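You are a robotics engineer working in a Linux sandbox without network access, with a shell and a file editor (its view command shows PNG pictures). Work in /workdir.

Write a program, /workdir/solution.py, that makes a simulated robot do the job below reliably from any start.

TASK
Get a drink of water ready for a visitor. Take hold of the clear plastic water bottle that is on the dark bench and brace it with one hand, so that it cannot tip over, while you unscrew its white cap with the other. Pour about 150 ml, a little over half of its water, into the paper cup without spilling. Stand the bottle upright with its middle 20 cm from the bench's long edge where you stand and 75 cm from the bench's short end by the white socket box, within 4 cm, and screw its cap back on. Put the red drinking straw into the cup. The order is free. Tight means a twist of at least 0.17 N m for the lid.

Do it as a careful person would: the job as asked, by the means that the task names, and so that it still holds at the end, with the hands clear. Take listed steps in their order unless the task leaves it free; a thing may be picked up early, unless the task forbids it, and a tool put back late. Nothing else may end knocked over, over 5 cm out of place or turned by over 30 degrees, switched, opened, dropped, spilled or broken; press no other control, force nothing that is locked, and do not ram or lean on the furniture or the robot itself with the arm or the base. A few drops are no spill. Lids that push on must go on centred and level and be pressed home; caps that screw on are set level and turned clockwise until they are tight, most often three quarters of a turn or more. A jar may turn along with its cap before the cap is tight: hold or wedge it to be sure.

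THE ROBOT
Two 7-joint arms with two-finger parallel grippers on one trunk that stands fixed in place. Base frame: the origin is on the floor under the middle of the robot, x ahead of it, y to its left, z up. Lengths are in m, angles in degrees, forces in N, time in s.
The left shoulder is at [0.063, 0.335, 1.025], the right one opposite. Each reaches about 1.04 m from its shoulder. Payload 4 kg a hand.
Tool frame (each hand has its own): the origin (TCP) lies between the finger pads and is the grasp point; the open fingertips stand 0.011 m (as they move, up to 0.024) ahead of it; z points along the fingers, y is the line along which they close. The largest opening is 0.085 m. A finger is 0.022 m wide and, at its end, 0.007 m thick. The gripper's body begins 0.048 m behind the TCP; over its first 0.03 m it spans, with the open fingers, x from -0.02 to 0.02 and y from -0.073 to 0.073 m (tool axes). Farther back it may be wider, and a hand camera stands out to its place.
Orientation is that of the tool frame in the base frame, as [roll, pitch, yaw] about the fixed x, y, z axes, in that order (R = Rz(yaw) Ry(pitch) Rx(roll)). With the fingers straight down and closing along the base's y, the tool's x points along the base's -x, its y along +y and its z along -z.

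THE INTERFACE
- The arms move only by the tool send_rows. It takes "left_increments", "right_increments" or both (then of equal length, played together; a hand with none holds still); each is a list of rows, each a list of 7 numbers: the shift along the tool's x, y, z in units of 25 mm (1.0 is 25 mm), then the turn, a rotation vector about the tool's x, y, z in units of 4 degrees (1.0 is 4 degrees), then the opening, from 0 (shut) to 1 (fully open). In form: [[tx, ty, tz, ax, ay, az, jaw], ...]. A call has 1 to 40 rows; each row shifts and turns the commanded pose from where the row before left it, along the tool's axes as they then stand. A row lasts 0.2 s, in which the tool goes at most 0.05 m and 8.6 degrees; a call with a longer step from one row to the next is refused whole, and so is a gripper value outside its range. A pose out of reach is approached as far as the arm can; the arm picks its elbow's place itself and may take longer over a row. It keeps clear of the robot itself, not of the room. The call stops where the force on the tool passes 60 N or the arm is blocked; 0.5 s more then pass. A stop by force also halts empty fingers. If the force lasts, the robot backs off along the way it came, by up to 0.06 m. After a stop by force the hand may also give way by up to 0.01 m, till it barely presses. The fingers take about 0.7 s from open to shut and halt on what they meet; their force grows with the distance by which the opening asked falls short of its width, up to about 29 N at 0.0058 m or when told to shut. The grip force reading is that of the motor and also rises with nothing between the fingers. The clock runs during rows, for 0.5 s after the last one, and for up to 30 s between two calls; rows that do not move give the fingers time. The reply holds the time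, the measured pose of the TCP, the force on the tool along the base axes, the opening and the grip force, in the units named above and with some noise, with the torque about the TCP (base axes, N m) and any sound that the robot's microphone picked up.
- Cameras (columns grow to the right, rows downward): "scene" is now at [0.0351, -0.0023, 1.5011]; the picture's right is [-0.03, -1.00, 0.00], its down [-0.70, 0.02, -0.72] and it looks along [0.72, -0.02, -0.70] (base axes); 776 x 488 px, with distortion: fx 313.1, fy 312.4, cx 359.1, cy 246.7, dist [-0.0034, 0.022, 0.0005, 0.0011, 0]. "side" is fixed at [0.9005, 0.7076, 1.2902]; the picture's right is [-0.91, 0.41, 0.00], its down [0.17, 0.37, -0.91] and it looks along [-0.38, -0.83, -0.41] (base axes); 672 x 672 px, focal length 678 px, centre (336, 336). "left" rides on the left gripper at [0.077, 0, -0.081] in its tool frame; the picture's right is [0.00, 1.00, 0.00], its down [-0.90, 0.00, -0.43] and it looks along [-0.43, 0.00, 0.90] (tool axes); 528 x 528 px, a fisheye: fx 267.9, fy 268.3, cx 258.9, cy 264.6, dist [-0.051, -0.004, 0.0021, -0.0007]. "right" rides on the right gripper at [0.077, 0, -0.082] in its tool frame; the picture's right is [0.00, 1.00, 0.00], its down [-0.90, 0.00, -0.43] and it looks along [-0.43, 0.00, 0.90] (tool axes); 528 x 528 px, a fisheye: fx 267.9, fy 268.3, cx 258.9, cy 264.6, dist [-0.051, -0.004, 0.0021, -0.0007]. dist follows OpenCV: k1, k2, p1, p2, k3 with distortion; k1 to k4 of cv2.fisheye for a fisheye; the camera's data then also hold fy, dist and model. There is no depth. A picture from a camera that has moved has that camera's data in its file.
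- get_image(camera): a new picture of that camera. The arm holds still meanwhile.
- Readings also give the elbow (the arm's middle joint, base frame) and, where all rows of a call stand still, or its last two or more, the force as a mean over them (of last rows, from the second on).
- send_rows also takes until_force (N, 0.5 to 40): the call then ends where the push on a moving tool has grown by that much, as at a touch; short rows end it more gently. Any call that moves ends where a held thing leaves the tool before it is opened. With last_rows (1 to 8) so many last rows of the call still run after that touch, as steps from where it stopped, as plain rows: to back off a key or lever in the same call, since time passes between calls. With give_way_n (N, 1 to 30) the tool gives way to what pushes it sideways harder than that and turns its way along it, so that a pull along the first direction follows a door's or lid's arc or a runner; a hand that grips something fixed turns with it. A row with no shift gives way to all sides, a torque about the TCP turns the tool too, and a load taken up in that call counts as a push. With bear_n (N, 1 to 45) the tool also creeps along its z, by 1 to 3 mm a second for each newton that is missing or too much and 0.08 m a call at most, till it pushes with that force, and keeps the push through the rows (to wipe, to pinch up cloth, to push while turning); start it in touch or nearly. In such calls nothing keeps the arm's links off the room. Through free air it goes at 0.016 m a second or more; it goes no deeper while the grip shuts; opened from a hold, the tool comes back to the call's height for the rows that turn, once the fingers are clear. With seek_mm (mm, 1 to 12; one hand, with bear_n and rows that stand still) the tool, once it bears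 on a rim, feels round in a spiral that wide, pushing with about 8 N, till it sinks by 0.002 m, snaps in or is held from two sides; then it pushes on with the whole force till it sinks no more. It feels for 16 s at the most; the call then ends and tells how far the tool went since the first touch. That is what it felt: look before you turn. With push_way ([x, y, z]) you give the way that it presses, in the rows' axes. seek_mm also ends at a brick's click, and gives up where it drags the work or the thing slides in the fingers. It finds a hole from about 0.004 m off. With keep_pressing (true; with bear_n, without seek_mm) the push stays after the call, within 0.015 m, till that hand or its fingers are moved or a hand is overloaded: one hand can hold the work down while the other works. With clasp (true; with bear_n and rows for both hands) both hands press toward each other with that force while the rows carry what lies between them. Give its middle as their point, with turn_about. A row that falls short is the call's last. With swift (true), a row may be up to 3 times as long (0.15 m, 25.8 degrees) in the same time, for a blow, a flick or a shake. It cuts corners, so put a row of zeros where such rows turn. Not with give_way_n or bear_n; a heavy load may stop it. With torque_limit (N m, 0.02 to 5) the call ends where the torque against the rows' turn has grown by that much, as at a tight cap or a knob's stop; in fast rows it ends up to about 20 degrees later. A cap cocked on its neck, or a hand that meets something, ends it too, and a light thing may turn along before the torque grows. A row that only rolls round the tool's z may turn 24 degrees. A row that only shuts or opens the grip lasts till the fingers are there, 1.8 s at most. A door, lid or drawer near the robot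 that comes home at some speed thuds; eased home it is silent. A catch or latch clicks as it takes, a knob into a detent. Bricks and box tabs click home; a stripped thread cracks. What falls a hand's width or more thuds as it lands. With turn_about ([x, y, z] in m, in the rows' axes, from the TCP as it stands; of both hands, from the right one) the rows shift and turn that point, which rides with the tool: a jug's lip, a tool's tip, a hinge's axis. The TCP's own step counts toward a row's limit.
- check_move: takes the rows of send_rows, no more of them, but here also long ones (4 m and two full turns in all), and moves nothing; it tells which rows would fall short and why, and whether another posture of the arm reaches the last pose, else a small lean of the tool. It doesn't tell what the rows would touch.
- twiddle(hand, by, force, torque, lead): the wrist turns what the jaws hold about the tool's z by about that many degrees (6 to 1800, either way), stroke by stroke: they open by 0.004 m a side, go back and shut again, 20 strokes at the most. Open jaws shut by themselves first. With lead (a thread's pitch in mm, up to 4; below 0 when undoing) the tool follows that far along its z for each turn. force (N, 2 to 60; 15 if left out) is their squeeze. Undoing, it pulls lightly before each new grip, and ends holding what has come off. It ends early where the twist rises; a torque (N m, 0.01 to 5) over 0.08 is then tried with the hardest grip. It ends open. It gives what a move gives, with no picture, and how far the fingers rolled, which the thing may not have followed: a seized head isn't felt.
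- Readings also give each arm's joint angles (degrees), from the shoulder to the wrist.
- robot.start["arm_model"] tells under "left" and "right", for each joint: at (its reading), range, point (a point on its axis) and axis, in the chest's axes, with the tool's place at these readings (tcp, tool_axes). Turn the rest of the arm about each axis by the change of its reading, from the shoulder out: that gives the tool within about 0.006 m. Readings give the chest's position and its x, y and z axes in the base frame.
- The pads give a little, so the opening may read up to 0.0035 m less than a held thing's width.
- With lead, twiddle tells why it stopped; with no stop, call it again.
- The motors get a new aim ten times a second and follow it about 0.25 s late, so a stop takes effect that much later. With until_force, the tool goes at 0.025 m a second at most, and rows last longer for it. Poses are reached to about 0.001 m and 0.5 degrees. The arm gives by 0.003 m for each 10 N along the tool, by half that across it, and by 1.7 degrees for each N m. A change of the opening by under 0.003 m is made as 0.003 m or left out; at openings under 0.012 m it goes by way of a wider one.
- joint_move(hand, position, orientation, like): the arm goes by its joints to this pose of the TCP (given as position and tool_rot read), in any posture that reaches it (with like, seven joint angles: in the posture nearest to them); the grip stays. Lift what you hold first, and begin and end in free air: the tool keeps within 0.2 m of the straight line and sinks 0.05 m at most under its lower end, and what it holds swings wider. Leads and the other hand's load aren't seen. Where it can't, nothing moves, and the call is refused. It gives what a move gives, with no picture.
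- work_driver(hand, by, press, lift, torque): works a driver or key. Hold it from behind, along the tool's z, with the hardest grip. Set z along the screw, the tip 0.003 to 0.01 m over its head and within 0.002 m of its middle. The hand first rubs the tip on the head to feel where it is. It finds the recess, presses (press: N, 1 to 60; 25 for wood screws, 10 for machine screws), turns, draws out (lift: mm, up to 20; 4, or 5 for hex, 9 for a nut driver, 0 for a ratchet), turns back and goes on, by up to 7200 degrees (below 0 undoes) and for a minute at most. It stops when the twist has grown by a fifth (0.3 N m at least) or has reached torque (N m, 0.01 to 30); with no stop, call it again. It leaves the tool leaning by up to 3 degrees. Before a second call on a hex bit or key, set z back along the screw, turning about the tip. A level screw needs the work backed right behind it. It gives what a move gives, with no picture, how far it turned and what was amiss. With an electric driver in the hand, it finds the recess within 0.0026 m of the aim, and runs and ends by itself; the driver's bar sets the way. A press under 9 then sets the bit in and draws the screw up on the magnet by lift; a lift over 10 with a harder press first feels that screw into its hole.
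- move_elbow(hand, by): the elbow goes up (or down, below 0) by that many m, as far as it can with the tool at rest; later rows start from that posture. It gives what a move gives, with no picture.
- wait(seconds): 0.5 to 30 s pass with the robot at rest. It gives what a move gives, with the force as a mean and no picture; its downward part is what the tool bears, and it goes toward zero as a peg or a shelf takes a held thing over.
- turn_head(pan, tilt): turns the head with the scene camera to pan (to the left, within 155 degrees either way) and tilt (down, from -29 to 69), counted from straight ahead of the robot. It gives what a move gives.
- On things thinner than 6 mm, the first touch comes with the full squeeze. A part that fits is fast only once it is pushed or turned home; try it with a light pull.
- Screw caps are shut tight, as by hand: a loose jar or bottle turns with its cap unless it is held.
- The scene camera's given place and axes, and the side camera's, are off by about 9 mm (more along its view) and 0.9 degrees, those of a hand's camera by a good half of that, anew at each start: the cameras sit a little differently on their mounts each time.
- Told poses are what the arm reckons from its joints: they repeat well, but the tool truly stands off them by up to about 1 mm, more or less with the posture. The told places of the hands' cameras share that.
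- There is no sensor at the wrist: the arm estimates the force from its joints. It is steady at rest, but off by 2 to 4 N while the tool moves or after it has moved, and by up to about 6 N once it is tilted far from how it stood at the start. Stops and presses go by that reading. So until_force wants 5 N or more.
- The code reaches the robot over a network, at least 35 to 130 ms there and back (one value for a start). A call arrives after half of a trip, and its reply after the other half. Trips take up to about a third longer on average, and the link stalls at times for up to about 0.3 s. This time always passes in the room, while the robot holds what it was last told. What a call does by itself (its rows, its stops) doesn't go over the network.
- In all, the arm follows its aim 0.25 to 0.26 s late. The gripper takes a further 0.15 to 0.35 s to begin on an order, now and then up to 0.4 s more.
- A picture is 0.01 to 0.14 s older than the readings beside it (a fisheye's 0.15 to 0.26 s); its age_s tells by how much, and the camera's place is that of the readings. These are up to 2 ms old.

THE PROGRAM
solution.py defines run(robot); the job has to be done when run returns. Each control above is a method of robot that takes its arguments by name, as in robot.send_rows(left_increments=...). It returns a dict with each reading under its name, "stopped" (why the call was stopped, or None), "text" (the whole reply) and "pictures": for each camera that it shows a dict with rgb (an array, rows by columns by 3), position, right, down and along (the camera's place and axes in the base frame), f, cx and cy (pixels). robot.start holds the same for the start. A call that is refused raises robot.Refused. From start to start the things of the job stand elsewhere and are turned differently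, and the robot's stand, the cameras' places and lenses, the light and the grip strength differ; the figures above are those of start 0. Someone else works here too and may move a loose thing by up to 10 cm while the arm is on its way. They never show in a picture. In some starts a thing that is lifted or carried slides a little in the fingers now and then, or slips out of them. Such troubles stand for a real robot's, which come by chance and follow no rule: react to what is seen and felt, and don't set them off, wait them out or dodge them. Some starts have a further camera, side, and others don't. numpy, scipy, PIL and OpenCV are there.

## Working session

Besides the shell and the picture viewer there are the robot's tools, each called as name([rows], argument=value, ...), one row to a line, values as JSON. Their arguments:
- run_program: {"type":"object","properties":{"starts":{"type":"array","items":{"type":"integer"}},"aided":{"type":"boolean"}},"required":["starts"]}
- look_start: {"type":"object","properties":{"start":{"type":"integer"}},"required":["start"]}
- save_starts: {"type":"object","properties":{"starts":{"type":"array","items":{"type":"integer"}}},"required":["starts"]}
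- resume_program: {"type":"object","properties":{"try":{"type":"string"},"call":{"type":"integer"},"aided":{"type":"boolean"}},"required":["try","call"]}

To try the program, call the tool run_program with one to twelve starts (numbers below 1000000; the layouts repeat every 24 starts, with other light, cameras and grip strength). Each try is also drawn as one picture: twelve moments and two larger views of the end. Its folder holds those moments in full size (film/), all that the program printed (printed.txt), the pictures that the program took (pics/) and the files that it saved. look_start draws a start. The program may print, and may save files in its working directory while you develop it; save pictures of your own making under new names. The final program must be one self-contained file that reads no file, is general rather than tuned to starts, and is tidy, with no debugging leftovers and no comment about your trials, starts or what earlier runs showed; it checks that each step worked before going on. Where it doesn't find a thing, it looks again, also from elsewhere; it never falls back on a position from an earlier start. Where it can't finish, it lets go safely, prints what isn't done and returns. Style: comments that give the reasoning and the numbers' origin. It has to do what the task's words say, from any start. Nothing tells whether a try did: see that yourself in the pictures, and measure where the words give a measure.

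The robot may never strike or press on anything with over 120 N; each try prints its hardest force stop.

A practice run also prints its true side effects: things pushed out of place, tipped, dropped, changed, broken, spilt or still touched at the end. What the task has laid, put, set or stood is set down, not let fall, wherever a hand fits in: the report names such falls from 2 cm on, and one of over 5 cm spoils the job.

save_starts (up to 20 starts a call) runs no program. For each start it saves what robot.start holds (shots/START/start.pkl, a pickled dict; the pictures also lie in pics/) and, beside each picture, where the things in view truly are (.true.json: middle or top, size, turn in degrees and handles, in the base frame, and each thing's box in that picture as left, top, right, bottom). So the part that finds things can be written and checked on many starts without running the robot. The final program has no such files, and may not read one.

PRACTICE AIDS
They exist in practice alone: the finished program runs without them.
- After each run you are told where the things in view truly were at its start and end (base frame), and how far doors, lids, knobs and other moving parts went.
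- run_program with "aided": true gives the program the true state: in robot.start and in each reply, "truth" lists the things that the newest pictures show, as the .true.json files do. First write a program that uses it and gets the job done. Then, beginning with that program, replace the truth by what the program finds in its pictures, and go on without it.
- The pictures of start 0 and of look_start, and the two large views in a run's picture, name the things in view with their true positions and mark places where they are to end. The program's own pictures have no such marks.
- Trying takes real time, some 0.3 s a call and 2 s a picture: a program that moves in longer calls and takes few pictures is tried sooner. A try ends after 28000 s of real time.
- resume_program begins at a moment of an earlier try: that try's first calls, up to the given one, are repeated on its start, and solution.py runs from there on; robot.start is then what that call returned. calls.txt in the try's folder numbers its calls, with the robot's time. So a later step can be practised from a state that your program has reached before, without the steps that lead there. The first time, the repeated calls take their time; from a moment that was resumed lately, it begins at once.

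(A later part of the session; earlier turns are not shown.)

```bash
cd /workdir && cat dev/p2_seeing.py
```

```text
# ------------------------------------------------------------------------------------------------ seeing
#
# A thing is found by trying places for it and asking how well the picture shows the edges that it would
# have there. Each edge's contrast goes through tanh, scaled to that edge's usual size, so a score runs
# from about 0 (nothing there) to 1 whatever the light, and no single bright spot can carry it.

class View:
    """A picture of a hand's fisheye camera, read by points in space."""

    def __init__(self, picture, tool, offset=np.zeros(3), balance=np.ones(3)):
        self.tool = tool
        self.axes = np.array([picture['right'], picture['down'], picture['along']])
        self.origin = np.array(picture['position']) + tool[1] @ offset
        self.lens = picture['f'], picture['fy'], picture['cx'], picture['cy'], np.array(picture['dist'])
        self.rgb = np.asarray(picture['rgb'], np.float32) * np.float32(balance)
        red, green, blue = np.moveaxis(cv2.GaussianBlur(self.rgb, (0, 0), 0.7), -1, 0)
        level = (red + green + blue) / 3 + 25      # the 25 keeps the grain in dark parts from counting
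        self.light = np.log(level)
        self.blue = (blue - red) / level
        self.red = (red - green) / level

    def pixels(self, points):
        fx, fy, cx, cy, k = self.lens
        x, y, z = np.moveaxis((points - self.origin) @ self.axes.T, -1, 0)
        aside = np.hypot(x, y) + 1e-12
        angle = np.arctan2(aside, z)
        bent = angle * np.polyval([*k[::-1], 1], angle * angle) / aside
        outside = angle > np.radians(61)           # the lens's round picture ends here
        return np.where(outside, -9, cx + fx * bent * x), np.where(outside, -9, cy + fy * bent * y)

    def read(self, image, points):
        """The image's values at these points; nan for those out of sight."""
        u, v = self.pixels(points)
        return ndimage.map_coordinates(image, [v, u], order=1, cval=np.nan)

    def step(self, image, points, way):
        """How much the image rises across these points, from a way before them to a way after."""
        return np.nan_to_num(self.read(image, points + way) - self.read(image, points - way))

    def from_tool(self, points):
        return self.tool[0] + points @ self.tool[1].T

    def arc(self, feet, axis, height, radius, angles):
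        """Points on a circle round an axis, for each of several feet; angle 0 faces the camera.

        With them come the outward direction and the one square to the circle as the camera sees it,
        which leads up on the near side and inward on the far side.
        """
        middle = (feet + height * axis)[:, None]
        side = unit(np.cross(axis, self.origin - middle))
        angles = np.radians(angles)[:, None]
        outward = np.cos(angles) * np.cross(side, axis) + np.sin(angles) * side
        points = middle + radius * outward
        return points, outward, unit(np.cross(self.origin - points, np.cross(axis, outward)))


def search(score, centre, span, steps, rounds):
    """The best point and its score on a grid round centre, refined round by round."""
    centre, span = np.array(centre, float), np.array(span, float)
    steps = np.broadcast_to(steps, centre.shape)
    for _ in range(rounds):
        axes = [np.linspace(c - s, c + s, n) for c, s, n in zip(centre, span, steps)]
        grid = np.stack(np.meshgrid(*axes, indexing='ij'), -1).reshape(-1, len(centre))
        values = np.nan_to_num(score(grid), nan=-1)
        centre = grid[np.argmax(values)]
        span, steps = 2 * span / (steps - 1), np.full(len(centre), 7)
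    return centre, values.max()


def calibrate(picture, tool):
    """How far the camera stands off its told place, the gains that undo its colour cast, and the score.

    Each fingertip has a light grey strip on the camera's side, at a known place while the jaws are
    fully open. Fitting the two brings the camera's error of some 5 mm down to about 1 mm near the hand.
    """
    view = View(picture, tool)
    x, ys, zs = 0.0084, (0.045, 0.0505), (-0.0265, 0.0087)
    along, across = np.linspace(*zs, 12)[1:-1], np.linspace(*ys, 6)[1:-1]
    rim = [(y, z, dy, 0) for y, dy in zip(ys, (1, -1)) for z in along]
    rim += [(y, z, 0, dz) for z, dz in zip(zs, (1, -1)) for y in across]
    points, inward = np.hsplit(np.array([(x, s * y, z, 0, s * dy, dz) for y, z, dy, dz in rim for s in (-1, 1)]), 2)

    def contrast(offsets):
        return view.step(view.light, view.from_tool(points - offsets[:, None]), 0.0008 * inward @ tool[1].T).mean(axis=1)

    offset, quality = search(contrast, np.zeros(3), [0.018, 0.015, 0.022], (25, 21, 19), 4)
    middle = view.from_tool(np.array([(x, s * np.mean(ys), z) for s in (-1, 1) for z in along]) - offset)
    colour = np.array([view.read(view.rgb[..., c], middle).mean() for c in range(3)])
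    return offset, colour.mean() / colour, quality


def find_border(view, centre, inward, length):
    """Where a border of the bench runs, within 0.2 m of centre: a thin bright trim with blue carpet beyond."""
    run = np.linspace(-0.5, 0.5, 40)[:, None]

    def score(tried):
        shift, skew = tried.T[..., None, None]
        points = at(centre, 0) + length * run * np.cross(UP, inward) + (shift + length * skew * run) * inward
        inside, outside = (view.read(view.light, points + s * 0.007 * inward) for s in (1, -1))
        trim = np.nan_to_num(view.read(view.light, points) - np.maximum(inside, outside - 0.4))
        carpet = np.maximum(view.step(view.blue, points, -0.012 * inward), 0)
        return (np.tanh(trim / 0.4) + np.tanh(carpet / 0.3)).mean(axis=1) / 2

    (shift, _), quality = search(score, [0, 0], [0.2, 0.05], (135, 9), 3)
    return (at(centre, 0) @ inward + shift) if quality > 0.4 else None


def label_foot(view, feet, axis, reach):
    """The lower edge of the blue band at the label's foot, read a reach either side of it."""
    points, _, up = view.arc(feet, axis, *LABEL_FOOT, np.linspace(-55, 55, 9))
    return np.tanh(view.step(view.blue, points, reach * up) / 0.3).mean(axis=1)


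def find_bottle(view, centre, span):
    """The place and score of the bottle, standing. The plastic hardly shows, so this goes by label and cap."""
    def score(places, reach):
        feet = at(places, 0)
        points, _, up = view.arc(feet, UP, *LABEL_TOP, np.linspace(-65, 65, 9))
        top = np.tanh(view.step(view.light, points, -reach * up) / 0.4).mean(axis=1)
        sides = []
        for circle in ((0.117, 0.0325), (0.125, 0.0325), (0.133, 0.0324), (0.140, 0.031)):
            points = view.arc(feet, UP, *circle, np.array([-75, 75]))[0]
            inward = reach * unit(np.cross(UP, view.origin - points)) * np.array([[1], [-1]])
            sides.append(np.tanh(view.step(view.light, points, inward) / 0.6 + view.step(view.blue, points, inward) / 0.4))
        cap = view.read(view.light, view.arc(feet, UP, CAP_TOP - 0.005, 0.6 * CAP_R, np.arange(0, 360, 60))[0])
        neck = view.read(view.light, view.arc(feet, UP, 0.172, 0.02, np.array([-50, 50]))[0])
        white = np.tanh(np.nan_to_num(cap.min(axis=1) - neck.mean(axis=1)) / 0.4)
        return (2 * label_foot(view, feet, UP, reach) + top + np.mean(sides, axis=(0, 2)) + np.maximum(white, 0)) / 5

    place, quality = search(lambda p: score(p, 0.003), centre[:2], span, (np.array(span) / 0.002).astype(int) + 1, 2)
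    pixel = np.linalg.norm(at(place, 0.13) - view.origin) / view.lens[0]
    return search(lambda p: score(p, max(1.2 * pixel, 0.001)), place, [0.006, 0.006], 9, 3)[0], quality


def grip_height(view):
    """How high up the bottle the jaws hold it, going by its label."""
    up = view.tool[1][:, 0]
    return search(lambda h: label_foot(view, view.tool[0] - h * up, up, 0.001), [GRIP_H + 0.01], [0.025], 51, 2)[0][0]


def cap_score(view, tops, axis, reach):
    """A white disc: the far half of its top edge and the near part of its lower edge."""
    white = view.light - view.blue
    far, _, inward = view.arc(tops, axis, 0, CAP_R, np.arange(90, 271, 10))
    near, _, up = view.arc(tops, axis, -CAP_H, CAP_R, np.arange(-60, 61, 15))
    return (2 * np.tanh(view.step(white, far, reach * inward) / 0.6).mean(axis=1)
            + np.tanh(view.step(white, near, reach * up) / 0.6).mean(axis=1)) / 3


def ring_score(view, tops, axis, reach):
    """The white ring, 3 mm wide, round the bottle's open neck."""
    points, outward, _ = view.arc(tops, axis, 0, NECK_RING[1], np.arange(0, 360, 10))
    ring = view.read(view.light, points)
    beside = [view.read(view.light, points + s * (0.0016 + reach) * outward) for s in (-1, 1)]
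    return np.tanh((ring - np.array(beside)) / 0.5).mean(axis=(0, 2))


def find_top(view, score, height, place):
    """The place and score of the cap or the neck's ring, seen from above."""
    for span, reach in ((0.03, 0.002), (0.003, 0.0008)):
        place, quality = search(lambda p: score(view, at(p, height), UP, reach), place[:2], [span, span], 31, 2)
    return place, quality


def held_cap(view):
    """The middle of the held cap's top, as (x, z) in the tool frame; the jaws centre it in y."""
    def score(xz):
        return cap_score(view, view.from_tool(np.insert(xz, 1, 0, axis=1)), -view.tool[1][:, 2], 0.0008)
    return search(score, [0, 0.01], [0.014, 0.012], 29, 3)[0]


def far_lip(view, feet, reach):
    points, _, inward = view.arc(feet, UP, *CUP_LIP, np.arange(70, 291, 10))
    return np.tanh(view.step(view.light, points - LIP_R * inward, reach * inward) / 0.4).mean(axis=1)


def find_cup(view, centre, span):
    """The place and score of the cup: a white mouth with a round lip, over a brown sleeve with a dark stripe."""
    def score(places):
        feet = at(places, 0)
        points, _, up = view.arc(feet, UP, *SLEEVE_TOP, np.linspace(-70, 70, 9))
        sleeve = np.tanh(view.step(view.blue, points, 0.003 * up) / 0.25).mean(axis=1)
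        points, _, up = view.arc(feet, UP, *STRIPE_TOP, np.linspace(-60, 60, 9))
        stripe = np.tanh(view.step(view.light - view.blue, points, 0.003 * up) / 0.6).mean(axis=1)
        mouth = view.arc(feet, UP, CUP_H, 0.028, np.arange(0, 360, 45))[0]
        white = view.read(view.light - np.abs(view.blue) - np.median(view.light), mouth)
        white = np.tanh(np.nan_to_num(white) / 0.5).mean(axis=1)
        return np.maximum(white, 0) * (2 * far_lip(view, feet, 0.003) + 2 * sleeve + stripe) / 5

    return search(score, centre[:2], span, (np.array(span) / 0.002).astype(int) + 1, 3)


def fit_lip(view, place):
    """The cup's foot, with its height free, fitted to the lip from close by; and the score.

    The free height takes up what is left of the camera's error, so that the water line is then
    measured against the cup itself.
    """
    def score(feet):
        points, _, inward = view.arc(feet, UP, *CUP_LIP, np.arange(-50, 51, 10))
        near = np.tanh(view.step(view.light, points + LIP_R * inward, -0.001 * inward) / 0.3).mean(axis=1)
        return (2 * far_lip(view, feet, 0.001) + near) / 3

    return search(score, at(place, 0), [0.009] * 3, 13, 3)


def water_in_cup(view, foot, most):
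    """The ml of water in the cup, up to most; None if no water line shows.

    The line is sought on the far inner wall, which is darker and bluer below it. That wall is a cone
    of 0.030 m radius at the foot, widening by 0.107 m per m.
    """
    heights = np.arange(0.010, 0.085, 0.0005)
    radii, floor = 0.030 + 0.107 * heights, 0.030 + 0.107 * CUP_FLOOR
    ml = 1e6 * np.pi / 3 * (floor ** 2 + floor * radii + radii ** 2) * (heights - CUP_FLOOR)
    wall = np.array([view.arc(foot[None], UP, h, r, np.linspace(130, 230, 21))[0][0]
                     for h, r, v in zip(heights, radii, ml) if v <= most])
    line = np.tanh(view.step(view.light, wall, 0.0015 * UP) / 0.25 - view.step(view.blue, wall, 0.0015 * UP) / 0.12)
    line = ndimage.uniform_filter1d(line, 5, axis=1)
    return float(np.median(ml[line.argmax(axis=0)])) if np.median(line.max(axis=0)) > 0.4 else None


def find_straw(view, centre, plane, span, least):
    """The two ends of the longest thin red streak in a plane, if it is at least that long, or else None."""
    a, b = (np.arange(-s, s, 0.002) for s in span)
    grid = centre + a[:, None, None] * plane[0] + b[None, :, None] * plane[1]
    red = np.nan_to_num(view.read(view.red, grid))
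    labels, _ = ndimage.label(red > 0.3, np.ones((3, 3)))
    ends = None
    for k, box in enumerate(ndimage.find_objects(labels), 1):
        inside = labels[box] == k
        points, redness = grid[box][inside], red[box][inside]
        points = points[redness > 0.55 * np.percentile(redness, 90)]    # the blurred fringe is left out
        if len(points) < 30:
            continue
        middle = points.mean(axis=0)
        axes = np.linalg.svd(points - middle, full_matrices=False)[2]
        along, across = axes[:2] @ (points - middle).T
        if across.std() < 0.005 and least < np.ptp(along) < STRAW_L + 0.04:
            least, ends = np.ptp(along), np.array([middle + along.min() * axes[0], middle + along.max() * axes[0]])
    return ends


def held_straw(view, pose):
    """Tip and direction, in its tool frame, of the straw in a hand at that pose; None if it doesn't show.

    The straw can only turn and slide in the plane of the pads, so one view from the side places it.
    It is traced from the fingertips for as far as it stays redder than both its sides.
    """
    reach = np.arange(0.02, 0.22, 0.002)

    def lines(tried):
        angle, offset = np.radians(tried[:, 0]), tried[:, 1:]
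        along = np.stack([-np.cos(angle), 0 * angle, np.sin(angle)], -1)
        across = np.cross(along, (0, -1, 0))
        return (FINGERTIP + offset * across)[:, None] + reach[:, None] * along[:, None], along, across

    def ridge(tried):
        points, _, across = lines(tried)
        on, *beside = (view.read(view.red, pose[0] + (points + d * across[:, None]) @ pose[1].T) for d in (0, 0.009, -0.009))
        return np.tanh(np.nan_to_num(on - np.maximum(*beside)) / 0.3)

    best, quality = search(lambda tried: ridge(tried)[:, reach < 0.11].mean(axis=1), [45, 0], [50, 0.02], (51, 21), 3)
    points, along, _ = lines(best[None])
    return (points[0, np.argmax(np.cumsum(ridge(best[None])[0] - 0.4))], along[0]) if quality > 0.5 else None
```

```bash
cd /workdir && cat dev/p3_rig.py && cat dev/log2.py
```

```text
# ------------------------------------------------------------------------------------------------ moving

class Rig:
    """The robot's controls in terms of poses. A call that is refused or goes wrong raises Failure."""

    def __init__(self, robot):
        self.robot = robot
        self.now = robot.start
        self.opening = dict.fromkeys(SHOULDER, FULL_OPEN)
        self.cameras = {}

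    def call(self, name, **arguments):
        try:
            reply = getattr(self.robot, name)(**arguments)
        except self.robot.Refused as why:
            raise Failure(f'{name} was refused ({why})') from None
        if 'left_position' in reply:
            self.now = reply
        return reply

    def pose(self, hand):
        rotation = Rotation.from_euler('xyz', self.now[hand + '_tool_rot'], degrees=True)
        return np.array(self.now[hand + '_position']), rotation.as_matrix()

    def width(self, hand):
        return self.now[hand + '_grip_width']

    def squeeze(self, hand):
        return self.now[hand + '_grasp_force']

    def send(self, hand, rows, **options):
        rows = [[float(v) for v in row] + [self.opening[hand] / FULL_OPEN] for row in rows]
        return self.call('send_rows', **{hand + '_increments': rows}, **options)['stopped']

    def follow(self, hand, way, step, angle, **options):
        """Go through poses in rows of at most that step and angle; tells why it was stopped, if it was."""
        poses = fill_in([self.pose(hand), *way], step, angle)
        rows = [np.r_[R.T @ (q - p) / 0.025, Rotation.from_matrix(R.T @ S).as_rotvec(degrees=True) / 4]
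                for (p, R), (q, S) in zip(poses, poses[1:])]
        for part in np.array_split(rows, -(-len(rows) // 40)):
            stopped = self.send(hand, part, **options)
            if stopped:
                return stopped
        return None

    def move(self, hand, *way, step=0.025, angle=6.0):
        """Go through poses in free air. A pose out of reach stops nothing, so the arrival is checked."""
        stopped = self.follow(hand, way, step, angle)
        (p, R), (q, S) = self.pose(hand), way[-1]
        if stopped or np.linalg.norm(q - p) > 0.015 or Rotation.from_matrix(R.T @ S).magnitude() > np.radians(4):
            raise Failure(f'the {hand} hand did not get where it was sent ({stopped or "out of reach"})')

    def shift(self, hand, by, step=0.015):
        p, R = self.pose(hand)
        self.move(hand, (p + by, R), step=step)

    def lower(self, hand, height, force=6):
        """Go gently straight down till something is touched, to that height at the most."""
        p, R = self.pose(hand)
        return self.follow(hand, [(at(p, height), R)], 0.003, 6, until_force=force)

    def travel(self, hand, pose, wrist=0):
        """A long way high over the bench: by the joints, so as to end in a known posture, or else by rows."""
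        try:
            self.call('joint_move', hand=hand, position=pose[0].tolist(), like=posture(hand, pose, wrist)[0],
                      orientation=Rotation.from_matrix(pose[1]).as_euler('xyz', degrees=True).tolist())
        except Failure:
            self.move(hand, pose)

    def raise_elbow(self, hand):
        """Rows let the elbow drift down and outward, toward the things on the bench; this puts it back."""
        top, elbow = posture(hand, self.pose(hand))[1], np.array(self.now[hand + '_elbow'])
        if np.linalg.norm(top - elbow) > 0.08:
            self.call('move_elbow', hand=hand, by=float(top[2] - elbow[2] + 0.01))

    def grip(self, hand, opening):
        self.opening[hand] = opening
        self.send(hand, [np.zeros(6)])

    def look(self, hand, settle=0.5):
        """A hand camera's view. Its picture lags the readings by up to 0.26 s, so the arm rests first."""
        self.call('wait', seconds=settle)
        picture = self.call('get_image', camera=hand)['pictures'][hand]
        if hand not in self.cameras and self.opening[hand] == FULL_OPEN:
            *correction, quality = calibrate(picture, self.pose(hand))
            if quality > 0.35:
                self.cameras[hand] = correction
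        return View(picture, self.pose(hand), *self.cameras.get(hand, ()))




# ---- development only
import pickle, inspect, traceback
np.set_printoptions(precision=4, suppress=True, linewidth=200)
SHOTS = []; LOGF = open('log.txt', 'w'); TRUTH = {}; NCALL = [0]
def note(*a): print(*a, file=LOGF, flush=True)
def where():
    names = [f.function for f in inspect.stack(0)[2:]]
    return '<'.join(n for n in names if hasattr(Job, n) and not n.startswith('_'))
_call = Rig.call
def call(self, name, **arguments):
    NCALL[0] += 1
    try: reply = _call(self, name, **arguments)
    except Failure as e:
        note('   REFUSED', e); raise
    tag = where()
    if name == 'get_image':
        cam = arguments['camera']; fresh = {}
        for t in reply.get('truth', []):
            if t['name'] in ('water bottle', 'paper cup', 'lid', 'drinking straw', 'demo bench'):
                if t['name'] == 'water bottle' and t['centre'][1] < -0.55: continue
                TRUTH[t['name']] = fresh[t['name']] = t
        pic = dict(reply['pictures'][cam]); pic['rgb'] = cv2.imencode('.png', pic['rgb'][..., ::-1])[1].tobytes()
        SHOTS.append(dict(tag=tag, cam=cam, pic=pic, truth=dict(TRUTH), fresh=list(fresh), now={k: v for k, v in self.now.items() if k not in ('pictures', 'truth', 'text')}))
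        note('%3d pic' % NCALL[0], len(SHOTS) - 1, cam, tag, ' '.join('%s%s/%s' % (k[-3:], v['centre'], v['tilt']) for k, v in fresh.items() if 'centre' in v))
    elif name != 'wait':
        hand = arguments.get('hand') or ('left' if 'left_increments' in arguments else 'right')
        extra = [l for l in reply['text'].split('\n') if not l.startswith(('t:', 'left_', 'right_', 'chest', 'head', 'left joints', 'right joints'))]
        note('%3d' % NCALL[0], '%.1f' % reply['t'], name[:5], hand[0], tag.split('<')[0], reply[hand + '_position'], 'q', [round(q) for q in reply[hand + '_joint angles']], 'F', reply[hand + '_contact_force'], 'w', reply[hand + '_grip_width'], reply[hand + '_grasp_force'], ' | '.join(extra)[:200])
    return reply
Rig.call = call
def traced(f):
    def g(*a, **k):
        r = f(*a, **k)
        note('      >', f.__name__, str(r).replace('\n', ' ').replace('array', '').replace('np.float64', '')[:150]); return r
    g.__name__ = f.__name__
    return g
_seen = dict(SEEN)
for _n in 'calibrate find_border find_bottle grip_height find_top held_cap find_cup fit_lip water_in_cup find_straw held_straw'.split():
    _f = globals()[_n]; globals()[_n] = traced(_f)
    if _f in _seen: SEEN[globals()[_n]] = _seen[_f]
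_run = run
def run(robot):
    try: _run(robot)
    except Exception:
        note(traceback.format_exc()); raise
    finally: pickle.dump(SHOTS, open('shots.pkl', 'wb'))
```

```bash
cd /workdir && sed -n 1,330p dev/p4_job.py
```

```text
# ----------------------------------------------------------------------------------------------- the job

OTHER = {'left': 'right', 'right': 'left'}
# Poses to look over the bench from, 0.4 m above it and short of its edge; the later ones are second looks.
LOOKOUTS = {hand: [(np.array([0.52, y, 1.2]), aim(yaw, 45)) for y, yaw in stands]
            for hand, stands in (('left', ((0.33, -10), (0.15, -20), (0.45, -25))),
                                 ('right', ((-0.22, 10), (-0.40, 10), (-0.32, -10))))}
# Scores from which a thing counts as seen: under what it gives in a poor view, over what the bare bench gives.
SEEN = {find_bottle: 0.45, find_cup: 0.38}
# A thing may have been moved by 0.1 m since it was last seen; it is sought a little farther round than that.
NEARBY = (0.13, 0.13)
CARRY_H = 0.035     # of the bottle's foot: clear of the straw even after a slide, and too low for a harmful fall
CAP_DEPTH = 0.010   # the cap's top lies this far ahead of the TCP, so that the fingertips just cover its side
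STRAW_TIP = 0.165   # from the grip to the straw's lower end: the fingers then stay well above the cup's lip


class Job:
    """The steps of the job. Each looks at how things stand first, so it can be run again after a mishap."""

    def __init__(self, robot):
        self.rig = Rig(robot)
        self.edge = self.end = None                   # x of the bench's near edge, y of its right end
        self.bottle = self.cup = self.straw = None    # as last seen; the straw by its two ends
        self.slide = 0.0                              # how far the held bottle has slid down in the jaws
        self.grip_reading = None                      # grip_height() as it read when the bottle was taken
        self.in_hand = dict.fromkeys(SHOULDER)
        self.rest = {}                                # the pose in which a hand can lay down its cap or straw
        self.standing = True                          # whether the bottle's foot is on the bench

    # ---- finding things

    def bench_zone(self):
        """Middle and half size of the part of the bench that the arms can reach."""
        return np.array([self.edge + 0.21, self.end + 0.65]), (0.2, 0.62)

    def pick_out(self, find, views):
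        """A thing's place anywhere on the bench, or None. A look-alike off the bench seems to stand at
        a different place in each view, so each view's best place is scored in all of them."""
        leads = [find(view, *self.bench_zone())[0] for view in views]
        fits = max(([find(view, lead, (0.03, 0.03)) for view in views] for lead in leads),
                   key=lambda fits: sum(quality for _, quality in fits))
        good = [(apart(place, view.origin), k) for k, (view, (place, quality)) in enumerate(zip(views, fits))
                if quality > SEEN[find]]
        return fits[min(good)[1]][0] if good else None

    def straw_on_bench(self, view, least=STRAW_L - 0.03):
        centre, span = self.bench_zone()
        return find_straw(view, at(centre, STRAW_R), np.eye(3), span, least)

    def pick_out_straw(self, views):
        return next((ends for ends in map(self.straw_on_bench, views) if ends is not None), None)

    def hunt(self, name, find):
        """Look from one set of lookouts after another, with the hands that are free to, till find succeeds."""
        hands = [hand for hand in SHOULDER if self.in_hand[hand] != 'bottle']
        for k in range(len(LOOKOUTS['left'])):
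            for hand in hands:
                self.rise(hand)
                self.rig.travel(hand, LOOKOUTS[hand][k])
            found = find([self.rig.look(hand) for hand in hands])
            if found is not None:
                return found
        raise Failure(f'the {name} is nowhere to be seen')

    def rise(self, hand):
        """Bring a hand up over all that stands on the bench, and a little back, before a long way."""
        p, R = self.rig.pose(hand)
        if p[2] < BENCH_Z + 0.28:
            self.rig.move(hand, (at(p - 0.04 * heading(radial(hand, p)), 0.3), R))

    def sight(self, find, view, place, span=NEARBY):
        """A thing's place in one view, near where it was last seen, or None."""
        place, quality = find(view, place, span)
        return place if quality > SEEN[find] else None

    def survey(self):
        """Measure the bench, and find bottle, cup and straw."""
        def everything(views):
            left, right = views
            if len(self.rig.cameras) < 2:
                return None
            if self.edge is None:
                self.edge = find_border(left, (0.7, left.origin[1]), heading(0), 0.5)
            if self.end is None and self.edge is not None:
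                self.end = find_border(right, (self.edge + 0.17, -0.6), heading(90), 0.28)
            if self.end is None:
                return None
            if self.bottle is None:
                self.bottle = self.pick_out(find_bottle, views)
            if self.cup is None:
                self.cup = self.pick_out(find_cup, views)
            if self.straw is None:
                self.straw = self.pick_out_straw(views)
            return None if any(thing is None for thing in (self.bottle, self.cup, self.straw)) else True

        self.hunt('bench, bottle, cup or straw', everything)

    # ---- handling the bottle

    def posts(self, with_bottle=False):
        return [(self.cup, CUP_R, CUP_H)] + [(self.bottle, BOTTLE_R, CAP_TOP)] * with_bottle

    def plan_grasp(self):
        """Poses high before, level before and round the bottle, on a way that passes the cup.

        The hand comes level if it can; dipped, its wrist passes over a cup that stands in the way.
        """
        straight, plans = radial('right', self.bottle), []
        for dip, yaw in itertools.product((0, 15, 30), straight + np.arange(-50, 51, 5)):
            grasp = at(self.bottle, GRIP_H), aim(yaw)
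            near = grasp[0] - 0.1 * heading(yaw), aim(yaw, dip)
            high = near[0] + 0.22 * UP - 0.04 * heading(yaw), aim(yaw, 2)   # dead level, roll and yaw are one
            way = fill_in([high, near, grasp], 0.03, 10)
            room, spare = clearance(way, hand_balls(FULL_OPEN), self.posts()), slack('right', way)
            if room > 0.008 and spare > 0:
                merit = min(room, 0.035) + min(spare, 0.02) - 1e-4 * abs(yaw - straight) - 3e-4 * dip
                plans.append((merit, high, near, grasp))
        if not plans:
            raise Failure('the hand has no free way to the bottle')
        return max(plans, key=lambda plan: plan[0])[1:]

    def take_bottle(self):
        """Come down before the bottle and take it, looking again at each stage in case it has been moved."""
        rig = self.rig
        if self.in_hand['right'] == 'bottle':
            return
        for _ in range(4):
            if self.bottle is None:
                self.bottle = self.hunt('bottle', lambda views: self.pick_out(find_bottle, views))
            high, near, grasp = self.plan_grasp()
            planned = self.bottle
            self.rise('right')
            # Low and level, the wrist is bent upward; rows can't take it there from the other bend.
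            rig.travel('right', high, wrist=-1)
            for stage in (None, ((high[0] + near[0]) / 2, high[1]), near):
                if stage:
                    rig.move('right', stage)
                view = rig.look('right')
                self.bottle = self.sight(find_bottle, view, self.bottle)
                if self.bottle is None or apart(self.bottle, planned) > 0.015:
                    break
            else:
                rig.move('right', (at(self.bottle, GRIP_H), grasp[1]), step=0.015)
                self.close_on_bottle()
                return
        raise Failure('the bottle is never where it was last seen')

    def close_on_bottle(self):
        """With the open jaws round the standing bottle: centre them on it, so as not to tilt it, and close."""
        rig = self.rig
        p, R = rig.pose('right')
        self.bottle = self.sight(find_bottle, rig.look('right'), p, (0.03, 0.03))
        if self.bottle is None:
            raise Failure('the bottle is not between the fingers')
        rig.move('right', (at(self.bottle, GRIP_H), aim(bearing(R[:, 2]))), step=0.01)
        rig.grip('right', HOLD)
        self.in_hand['right'], self.standing, self.slide = 'bottle', True, 0.0
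        self.feel_bottle()
        self.grip_reading = grip_height(rig.look('right'))

    def feel_bottle(self):
        """The bottle keeps the jaws some 3 mm wider than asked and pushes back; empty, they do neither."""
        if self.rig.width('right') < HOLD + 0.001 or self.rig.squeeze('right') < 3:
            self.in_hand['right'], self.standing, self.bottle = None, True, None
            raise Failure('the bottle is not in the hand')

    def check_hold(self, limit=0.012):
        """Look how far the bottle has slid. Past the limit, its narrowing shoulder nears the pads.

        As it slides it also tips toward the camera, so that its label seems to move 1.5 times as far.
        """
        view = self.rig.look('right')
        self.feel_bottle()
        slide = (grip_height(view) - self.grip_reading) / 1.5
        self.slide = max(slide, 0.0)
        if abs(slide) > limit:
            raise Failure('the bottle has slid in the fingers')
        return view

    def carry(self, goal, yaw, check=True):
        """Carry the bottle upright to over a place, as low as the cup allows, checking the hold on the way."""
        rig = self.rig
        p, R = rig.pose('right')
        start = bearing(R[:, 2])
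        route = [(p, start), (goal, yaw)]
        beyond = p[0] - self.edge - FREE_DEPTH
        if beyond > 0.01 and self.standing:     # back out from among the exhibits the way the hand came in
            route.insert(1, (p - min(beyond / R[0, 2], 0.1) * R[:, 2], start))
        balls = np.vstack([hand_balls(HOLD), bottle_balls()])
        for lift in (CARRY_H, 0.06, 0.08, 0.11, CUP_H + CARRY_H):
            way = [(at(place, GRIP_H + lift), aim(facing)) for place, facing in route]
            if clearance(fill_in(way), balls, self.posts()) > 0.012:
                break
        if lift > CARRY_H:
            way.append((at(goal, GRIP_H + CARRY_H), aim(yaw)))
        self.standing = False
        for k, (q, S) in enumerate(fill_in(way, 0.15, 90)):
            rig.move('right', (q + self.slide * UP, S), step=0.02 if k else 0.01, angle=5)
            if check and k:
                self.check_hold()
        rig.raise_elbow('right')

    def set_down(self):
        """Lower the bottle till it stands, and open the jaws."""
        self.rig.lower('right', GRIP_H - 0.004)
        self.rig.grip('right', FULL_OPEN)
        self.in_hand['right'], self.standing, self.bottle = None, True, self.rig.pose('right')[0][:2]

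    def back_off(self):
        """Draw the open right hand back from the bottle and up."""
        rig = self.rig
        p, R = rig.pose('right')
        yaw = bearing(R[:, 2])
        for dip in (0, 15, 30):
            back = p - 0.1 * heading(yaw), aim(yaw, dip)
            if clearance(fill_in([(p, R), back]), hand_balls(FULL_OPEN), self.posts()) > 0.008:
                break
        rig.move('right', back, step=0.015)
        rig.move('right', (at(back[0], 0.32), aim(yaw, 15)))

    def free_spot(self, near):
        """The place nearest to near where the bottle can stand: on the bench, off the straw, away from the cup."""
        line = np.linspace(*self.straw, 20)
        spots = [np.array([x, y]) for x in self.edge + np.linspace(0.05, FREE_DEPTH - 0.02, 7)
                 for y in near[1] + np.linspace(-0.3, 0.3, 25)]
        for spot in sorted([near[:2]] + spots, key=lambda spot: apart(spot, near)):
            pose = [(at(spot, GRIP_H), aim(radial('right', spot)))]
            if (0.04 < spot[0] - self.edge < FREE_DEPTH and min(apart(spot, point) for point in line) > BOTTLE_R + 0.012
                    and clearance(pose, hand_balls(FULL_OPEN), self.posts()) > 0.03 and slack('right', pose) > -0.005):
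                return spot
        raise Failure('there is no free place for the bottle')

    def put_bottle_by(self):
        """Stand the held bottle at the nearest free place, whatever its hold is like."""
        if not self.standing:
            spot = self.free_spot(self.rig.pose('right')[0])
            self.carry(spot, radial('right', spot), check=False)
        self.set_down()

    def brace_bottle(self):
        """Stand the bottle where both hands can work on it, and hold it there.

        Pointing down over the cap, the left hand reaches to x = 0.71 straight before its shoulder, and
        the right hand, level, just gets there too. The bottle is let go and taken anew, so that it
        stands plumb even if it has turned in the fingers.
        """
        self.take_bottle()
        station = self.free_spot(np.array([max(min(self.edge + 0.07, 0.706), self.edge + 0.042), 0.36]))
        if not self.standing or apart(self.bottle, station) > 0.02:
            self.carry(station, radial('right', station))
            self.set_down()
            self.close_on_bottle()

    # ---- the cap

    def sight_top(self, score, height):
        """The middle of the cap or neck, seen from two opposite sides so that the camera's error cancels."""
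        rig, fits, views = self.rig, [], []
        rig.move('left', (at(self.bottle - (0.06, 0), CAP_TOP + 0.06), aim(0, 90)))
        for yaw in (-89, 89):
            rig.move('left', (at(self.bottle, CAP_TOP + 0.035) - 0.035 * heading(yaw), aim(yaw, 90)), angle=8)
            views.append(rig.look('left'))
            fits.append(find_top(views[-1], score, height, self.bottle))
        (a, b), qualities = zip(*fits)
        rig.move('left', (at(self.bottle, CAP_TOP + 0.033), aim(0, 90)), angle=8)
        if min(qualities) < 0.3 or apart(a, b) > 0.012:
            raise Failure("the bottle's top can't be made out")
        return (a + b) / 2, views

    def twist_off(self):
        """Undo the cap that lies between the left fingers, and lift it clear of the neck."""
        rig = self.rig
        # The thread's pitch is 3 mm; the cap comes off within two turns, and the twiddle then ends by itself.
        reply = rig.call('twiddle', hand='left', by=-900, force=20, torque=1.0, lead=-3)
        held = abs(rig.width('left') - 2 * CAP_R) < 0.004 and rig.squeeze('left') > 5
        rig.opening['left'], self.in_hand['left'] = (0.0, 'cap') if held else (0.05, None)
        if not held:
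            raise Failure(f'the cap did not come off ({reply["stopped"]})')
        p, R = rig.pose('left')
        self.rest['left'] = at((p[0], p[1] + 0.17), CAP_H + CAP_DEPTH), aim(0, 90)
        rig.move('left', (at(p, CAP_TOP + 0.033), R), step=0.006)

    def park_left(self):
        """Take the left hand from over the bottle to beside it, unwinding its wrist on the way."""
        rig = self.rig
        p, R = rig.pose('left')
        over = at(p, max(p[2] - BENCH_Z, CAP_TOP + 0.035))
        rig.move('left', (over, R), step=0.01)
        rig.move('left', (over + (-0.02, 0.08, 0), aim(bearing(R[:, 0]) / 2, 90)), (over + (-0.02, 0.1, 0), aim(0, 90)), angle=8)

    def feel_cap(self):
        if self.rig.width('left') < 2 * CAP_R - 0.008:
            self.in_hand['left'] = None
            raise Failure('the cap has left the hand')

    def open_bottle(self):
        rig = self.rig
        self.brace_bottle()
        if self.in_hand['left'] != 'cap':
            rig.opening['left'] = 0.05
            cap, _ = self.sight_top(cap_score, CAP_TOP)
            rig.move('left', (at(cap, CAP_TOP + 0.03), aim(0, 90)), (at(cap, CAP_TOP + CAP_DEPTH), aim(0, 90)), step=0.008)
            self.twist_off()
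        self.park_left()
        self.feel_cap()

    def close_bottle(self):
        rig = self.rig
        self.brace_bottle()
        self.feel_cap()
        neck, views = self.sight_top(ring_score, NECK_RING[0])
        self.feel_cap()
        # The cap was taken centred; the fit of it in the hand is good to 3 mm, so only a clear shift counts.
        aside = np.mean([held_cap(view)[0] for view in views])
        if abs(aside) > 0.005:
            neck = neck - (aside, 0)
        rig.move('left', (at(neck, CAP_TOP + 0.03), aim(0, 90)), step=0.008)
        rig.lower('left', CAP_TOP + CAP_DEPTH - 0.004, force=5)
        rolled = 0
        for _ in range(2):
            # 0.3 N m leaves a margin over the 0.17 that counts as tight.
            reply = rig.call('twiddle', hand='left', by=720, force=20, torque=0.3, lead=3)
            rolled += reply['fingers rolled']
            if reply['stopped']:
                break
        rig.opening['left'], self.in_hand['left'] = 0.05, None
        if 'twist' not in str(reply['stopped']) or rolled < 150:     # a cocked cap jams within a few degrees
            self.twist_off()
            raise Failure(f'the cap did not go on properly ({reply["stopped"]})')
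        self.park_left()
```

```bash
cd /workdir && sed -n 331,700p dev/p4_job.py
```

```text
        rig.move('left', LOOKOUTS['left'][0])

    # ---- pouring

    def pour_yaw(self):
        """The way the hand points to pour; it rolls about this line, and the bottle's mouth swings to its right."""
        return max(5, radial('right', self.cup) + 8)

    def pour_pose(self, tilt):
        """The pose with the bottle tilted so far, its mouth on the way in to the middle of the cup and as low
        as can be: 8 mm over the lip where the bottle reaches over the cup, and its foot off the bench."""
        yaw, angle = self.pour_yaw(), np.radians(tilt)
        # Late in the tilt the hand also turns about the bottle's axis, so that its wrist rises clear of the bench.
        R = turn(heading(yaw), tilt) @ aim(yaw) @ turn([1, 0, 0], -np.interp(tilt, (45, 75), (0, 25)))
        short = np.interp(tilt, (0, 45, 70), (0.16, 0.05, -0.002))
        down = np.linspace(-BOTTLE_H, 0, 60)
        radius = np.interp(down + BOTTLE_H, *BOTTLE_PROFILE.T)
        along = down * np.sin(angle) + radius * np.cos(angle) - short
        under = down * np.cos(angle) - radius * np.sin(angle)
        floor = np.where(along > -CUP_R - 0.012, CUP_H + 0.008, CARRY_H)
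        mouth = at(self.cup, (floor - under).max()) - short * heading(yaw - 90)
        return mouth - (BOTTLE_H - GRIP_H - self.slide) * R[:, 0], R

    def tilt(self, start, end, angle=2.0):
        """Tilt the bottle along the way of pour_pose, by that angle a row."""
        tilts = np.linspace(start, end, int(abs(end - start) / 5) + 2)[1:]
        self.rig.move('right', *map(self.pour_pose, tilts), step=0.01, angle=angle)

    def come_to_cup(self):
        """Bring the upright bottle beside the cup in two stages, each turned so as to see the cup past it."""
        stages = [(0.08, 25), (0.0, 20)]
        for _ in range(6):
            gap, aside = stages[0]
            planned, yaw = self.cup, self.pour_yaw()
            self.carry(self.pour_pose(0)[0] + gap * heading(yaw + 90), yaw - aside)
            # Past 7 mm of slide the bottle has tipped by some 3 degrees, and its mouth would stray.
            cup = self.sight(find_cup, self.check_hold(0.007), self.cup)
            self.cup = self.hunt('cup', lambda views: self.pick_out(find_cup, views)) if cup is None else cup
            if cup is not None and apart(cup, planned) < 0.03:
                stages.pop(0)
                if not stages:
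                    return
        raise Failure("the cup can't be seen from beside it")

    def gauge_cup(self):
        """At 75 degrees nothing runs yet and the camera looks into the cup: the cup's exact place and content."""
        view = self.check_hold()
        foot, quality = fit_lip(view, find_cup(view, self.cup, (0.02, 0.02))[0])
        if quality < 0.35:
            raise Failure('the cup is not under the bottle')
        self.cup = foot[:2]
        return foot, water_in_cup(view, foot, 2 * POUR_ML)

    def pour(self):
        """Tilt by small steps, reading the cup's water line after each.

        Once the water runs, each degree brings about 20 ml, of which some 8 ml are still to come when
        the line is read. The bottle is then tilted back and the line read at rest; if need be, more follows.
        """
        rig = self.rig
        self.take_bottle()
        self.come_to_cup()
        rig.move('right', self.pour_pose(0), step=0.012, angle=3)
        try:
            self.tilt(0, 75, angle=3)
            foot, ml = self.gauge_cup()
            tilt = 78
            for _ in range(3):
                ml = ml or 0
                if ml > POUR_ML - 14:
                    return
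                reached, most = 75, ml + 30
                while ml < POUR_ML - 14 and tilt < 99:      # by 99 degrees the bottle is nearly empty
                    step = float(np.clip((POUR_ML - 8 - ml) / 22, 0.5, 2))
                    tilt, most = tilt + step, most + 35 * step
                    self.tilt(reached, tilt, angle=0.7 if reached > 75 else 1.5)
                    reached = tilt
                    seen = water_in_cup(rig.look('right', settle=2), foot, most)
                    self.feel_bottle()
                    if seen:
                        ml, most = seen, seen + 30
                    elif ml or tilt > 91:                   # water must be in the cup by now, but it isn't seen
                        break
                self.tilt(reached, 75)
                rig.call('wait', seconds=1)
                foot, ml = self.gauge_cup()
                if ml is None:
                    raise Failure('no water shows in the cup')
            if ml < POUR_ML - 25:
                raise Failure(f'only {ml:.0f} ml came out')
        finally:
            self.tilt(float(np.degrees(np.arccos(np.clip(rig.pose('right')[1][2, 0], -1, 1)))), 0, angle=3)

    def stand_bottle(self):
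        rig = self.rig
        goal = np.array([self.edge + FROM_EDGE, self.end + FROM_END])
        self.take_bottle()
        self.carry(goal, radial('right', goal))
        self.set_down()
        self.back_off()
        self.bottle = self.sight(find_bottle, rig.look('right'), goal)
        if self.bottle is None or apart(self.bottle, goal) > 0.02:
            raise Failure('the bottle does not stand at its place')

    # ---- the straw

    def plan_insertion(self, hand, tip, along):
        """Merit and poses over and in the cup, for a straw with this tip and direction in the tool frame."""
        straight, plans = radial(hand, self.cup), []
        plumb = np.degrees(np.arctan2(along[2], -along[0]))     # the dip at which the straw hangs straight down
        for yaw, slant in itertools.product(straight + np.array([0, -15, 15]), (-20, -10, 0, 10, 20, 25)):
            R = aim(yaw, plumb - slant)
            # The tip ends 7 mm over the cup's floor, and off its middle so that a slanted straw clears the lip.
            inside = at(self.cup, CUP_FLOOR + 0.007) + 0.0008 * slant * heading(yaw) - R @ tip, R
            over = inside[0] - 0.145 * R @ along, R
            way = fill_in([over, inside], 0.04)
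            room, spare = clearance(way, hand_balls(0.025), self.posts(True)), slack(hand, way)
            if room > 0.005 and spare > 0:
                merit = min(room, 0.025) + min(spare, 0.02) - 1e-4 * (abs(slant) + abs(yaw - straight))
                plans.append((merit, over, inside))
        return max(plans, key=lambda plan: plan[0], default=None)

    def straw_grip(self, ends, lean, roll):
        """The pose that takes the straw near ends[0], with the fingertips' lower corner on the bench.

        The fingers lean toward the far end, so that the straw later hangs down from a hand that is
        nearly level.
        """
        along = unit(ends[1] - ends[0])
        R = turn(along, roll) @ aim(bearing(-along), 90 + lean)
        return at(ends[0] + (STRAW_L - STRAW_TIP) * along, 0) - R @ FINGERTIP, R

    def plan_straw(self):
        """The hand, the straw's ends (the upper one first) and the lean and roll that suit both pick and cup."""
        plans = []
        for hand, ends, lean, roll in itertools.product(SHOULDER, (self.straw, self.straw[::-1]), (25, 35), (0, 6, -6)):
            p, R = self.straw_grip(ends, lean, roll)
            way = fill_in([(p + (-0.04, 0, 0.07), R), (p, R)], 0.03)
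            room, spare = clearance(way, hand_balls(0.025), self.posts(True)), slack(hand, way)
            if room > 0.008 and spare > 0:
                insertion = self.plan_insertion(hand, R.T @ (ends[1] - p), R.T @ unit(ends[1] - ends[0]))
                if insertion:
                    merit = insertion[0] + min(room, 0.02) + min(spare, 0.02) - 2e-3 * abs(roll) - 5e-4 * lean
                    plans.append((merit + 0.005 * (hand == 'left'), hand, ends, lean, roll))
        if not plans:
            raise Failure('neither hand can bring the straw to the cup')
        return max(plans, key=lambda plan: plan[0])[1:]

    def watch_pose(self, hand):
        """Where a hand waits to see the other's straw over the cup: 0.28 m off, square to that one's reach.
        It points 25 degrees short of the cup, which spares its wrist; the fisheye sees the cup all the same."""
        side = 1 if hand == 'left' else -1
        away = radial(OTHER[hand], self.cup) + 90 * side
        return at(at(self.cup, 0) + 0.28 * heading(away), 0.34), aim(away + 180 + 25 * side, 20)

    def pick_straw(self, hand, ends, lean, roll):
        """Take the straw up off the bench; gives its tip and direction in the tool frame."""
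        rig = self.rig
        p, R = self.straw_grip(ends, lean, roll)
        high = p + (-0.12, 0, 0.3), R
        rig.travel(hand, high)
        rig.grip(hand, 0.025)
        for offset in ((-0.04, 0, 0.07), (0, 0, 0.012)):
            # From close by the fingers hide the far end; the near one and the direction are what counts.
            seen = self.straw_on_bench(rig.look(hand), least=0.12)
            if seen is not None and (seen[1] - seen[0]) @ (ends[1] - ends[0]) < 0:
                seen = seen[::-1]
            if seen is None or apart(seen[0], ends[0]) > 0.03:
                raise Failure('the straw is not where it was')
            ends = np.array([seen[0], seen[0] + STRAW_L * unit(seen[1] - seen[0])])
            p, R = self.straw_grip(ends, lean, roll)
            rig.move(hand, (p + offset, R), step=0.02)

        # The straw is a thin tube that a jerk cracks. So the fingertips find the bench and then rise a
        # hair, not to stick on it, and the jaws close only just under the tube's 7 mm. They land up to
        # 1 mm off what is asked, hence the further tries.
        rig.lower(hand, p[2] - BENCH_Z - 0.006)
        rig.shift(hand, 0.0015 * UP)
        for opening in (0.0058, 0.0055, 0.0052):
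            rig.grip(hand, opening)
            if rig.squeeze(hand) > 0.9:
                break
            rig.grip(hand, 0.014)
        else:
            raise Failure('the fingers did not get the straw')
        p, R = self.rest[hand] = rig.pose(hand)
        self.in_hand[hand] = 'straw'
        rig.shift(hand, (-0.02, 0, 0.03), step=0.01)
        rig.move(hand, high)
        return R.T @ (ends[1] - p), R.T @ unit(ends[1] - ends[0])

    def feel_straw(self, hand):
        if self.rig.squeeze(hand) < 0.4:
            self.in_hand[hand] = None
            raise Failure('the straw has left the hand')

    def insert_straw(self, hand, tip, along):
        """Bring the straw over the cup, see from the side where its tip and the cup are, and put it in."""
        rig, settled = self.rig, False
        for _ in range(4):
            self.feel_straw(hand)
            plan = self.plan_insertion(hand, tip, along)
            if plan is None:
                raise Failure('the straw has turned too far in the fingers')
            _, over, inside = plan
            rig.move(hand, over)
            if settled:
                break
            rig.raise_elbow(hand)
            view = rig.look(OTHER[hand])
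            seen, cup = held_straw(view, rig.pose(hand)), self.sight(find_cup, view, self.cup)
            if seen is None or cup is None:
                self.feel_straw(hand)
                raise Failure("the straw and the cup can't both be seen")
            settled = np.linalg.norm(seen[0] - tip) < 0.02 and apart(cup, self.cup) < 0.02
            (tip, along), self.cup = seen, cup
        else:
            raise Failure("the straw's tip can't be brought over the cup")
        rig.move(hand, inside, step=0.015)
        rig.grip(hand, 0.04)
        self.in_hand[hand] = None
        rig.shift(hand, 0.02 * UP - 0.07 * inside[1][:, 2])
        rig.shift(hand, 0.1 * UP - 0.03 * inside[1][:, 2], step=0.025)

    def straw_in_cup(self, view):
        """Whether a red streak rises from the cup's mouth."""
        across = unit(np.cross(UP, at(self.cup, 0) - view.origin))
        ends = find_straw(view, at(self.cup, 0.16), (UP, across), (0.12, 0.15), 0.05)
        return ends is not None and min(apart(end, self.cup) for end in ends) < CUP_R

    def put_straw(self):
        rig = self.rig
        ends = self.straw_on_bench(rig.look('left'))
        self.straw = self.hunt('straw', self.pick_out_straw) if ends is None else ends
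        hand, *grip = self.plan_straw()
        self.rise(OTHER[hand])
        rig.move(OTHER[hand], self.watch_pose(OTHER[hand]))
        cup = self.sight(find_cup, rig.look(OTHER[hand]), self.cup)
        self.cup = self.hunt('cup', lambda views: self.pick_out(find_cup, views)) if cup is None else cup
        if cup is None:
            raise Failure('the cup is not where it was')
        self.insert_straw(hand, *self.pick_straw(hand, *grip))
        # Leaning toward one camera the straw is a mere dot, but then the other has it from the side.
        if not any(self.straw_in_cup(rig.look(camera)) for camera in (OTHER[hand], hand)):
            raise Failure('the straw does not stand in the cup')

    # ---- mishaps

    def lay_down(self, hand):
        """Lay the cap or the straw on the bench."""
        rig = self.rig
        p, R = self.rest[hand]
        if rig.pose(hand)[0][2] > BENCH_Z + 0.06:
            self.rise(hand)
            rig.move(hand, (p + (-0.12, 0, 0.28), R))
        rig.move(hand, (p + 0.02 * UP, R))
        rig.lower(hand, p[2] - BENCH_Z)
        rig.grip(hand, 0.045)
        self.in_hand[hand] = None
        self.rise(hand)

    def recover(self):
        """After a failed step: the straw laid down, the left hand away from the bottle, and the bottle
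        standing, either in a fresh grip or with the right hand drawn back."""
        rig = self.rig
        for hand in SHOULDER:
            if self.in_hand[hand] == 'straw':
                self.lay_down(hand)
        if apart(rig.pose('left')[0], rig.pose('right')[0]) < 0.08:
            self.park_left()
        p, R = rig.pose('right')
        if self.in_hand['right'] == 'bottle':
            self.put_bottle_by()
            self.close_on_bottle()
        elif p[2] < BENCH_Z + 0.15 and R[2, 0] > 0.8:
            rig.grip('right', FULL_OPEN)
            self.back_off()

    def let_go(self):
        """Set down whatever the hands still hold, and take them clear."""
        if self.in_hand['right'] == 'bottle':
            self.put_bottle_by()
            self.back_off()
        for hand in SHOULDER:
            if self.in_hand[hand] in ('cap', 'straw'):
                self.lay_down(hand)
            self.rise(hand)


def attempt(action, name):
    try:
        action()
    except Failure as why:
        print(f'While {name}: {why}.')
        return False
    return True


def run(robot):
    job = Job(robot)
    # Each step with its name and the step it can't do without. The straw comes last: it would be in the
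    # way of the pouring, and could tip the cup while that is empty.
    steps = [(job.survey, 'finding the things', None),
             (job.open_bottle, 'opening the bottle', job.survey),
             (job.pour, 'pouring the water', job.open_bottle),
             (job.close_bottle, 'screwing the cap back on', job.open_bottle),
             (job.stand_bottle, 'standing the bottle at its place', job.survey),
             (job.put_straw, 'putting the straw in the cup', job.survey)]
    undone = {}
    for step, name, needed in steps:
        undone[step] = name
        for _ in range(0 if needed in undone else 5):
            if attempt(step, name):
                del undone[step]
                break
            attempt(job.recover, 'recovering')
    if undone:
        attempt(job.let_go, 'letting go')
    print('Not done: ' + ', '.join(undone.values()) + '.' if undone else 'The drink is ready.')
```

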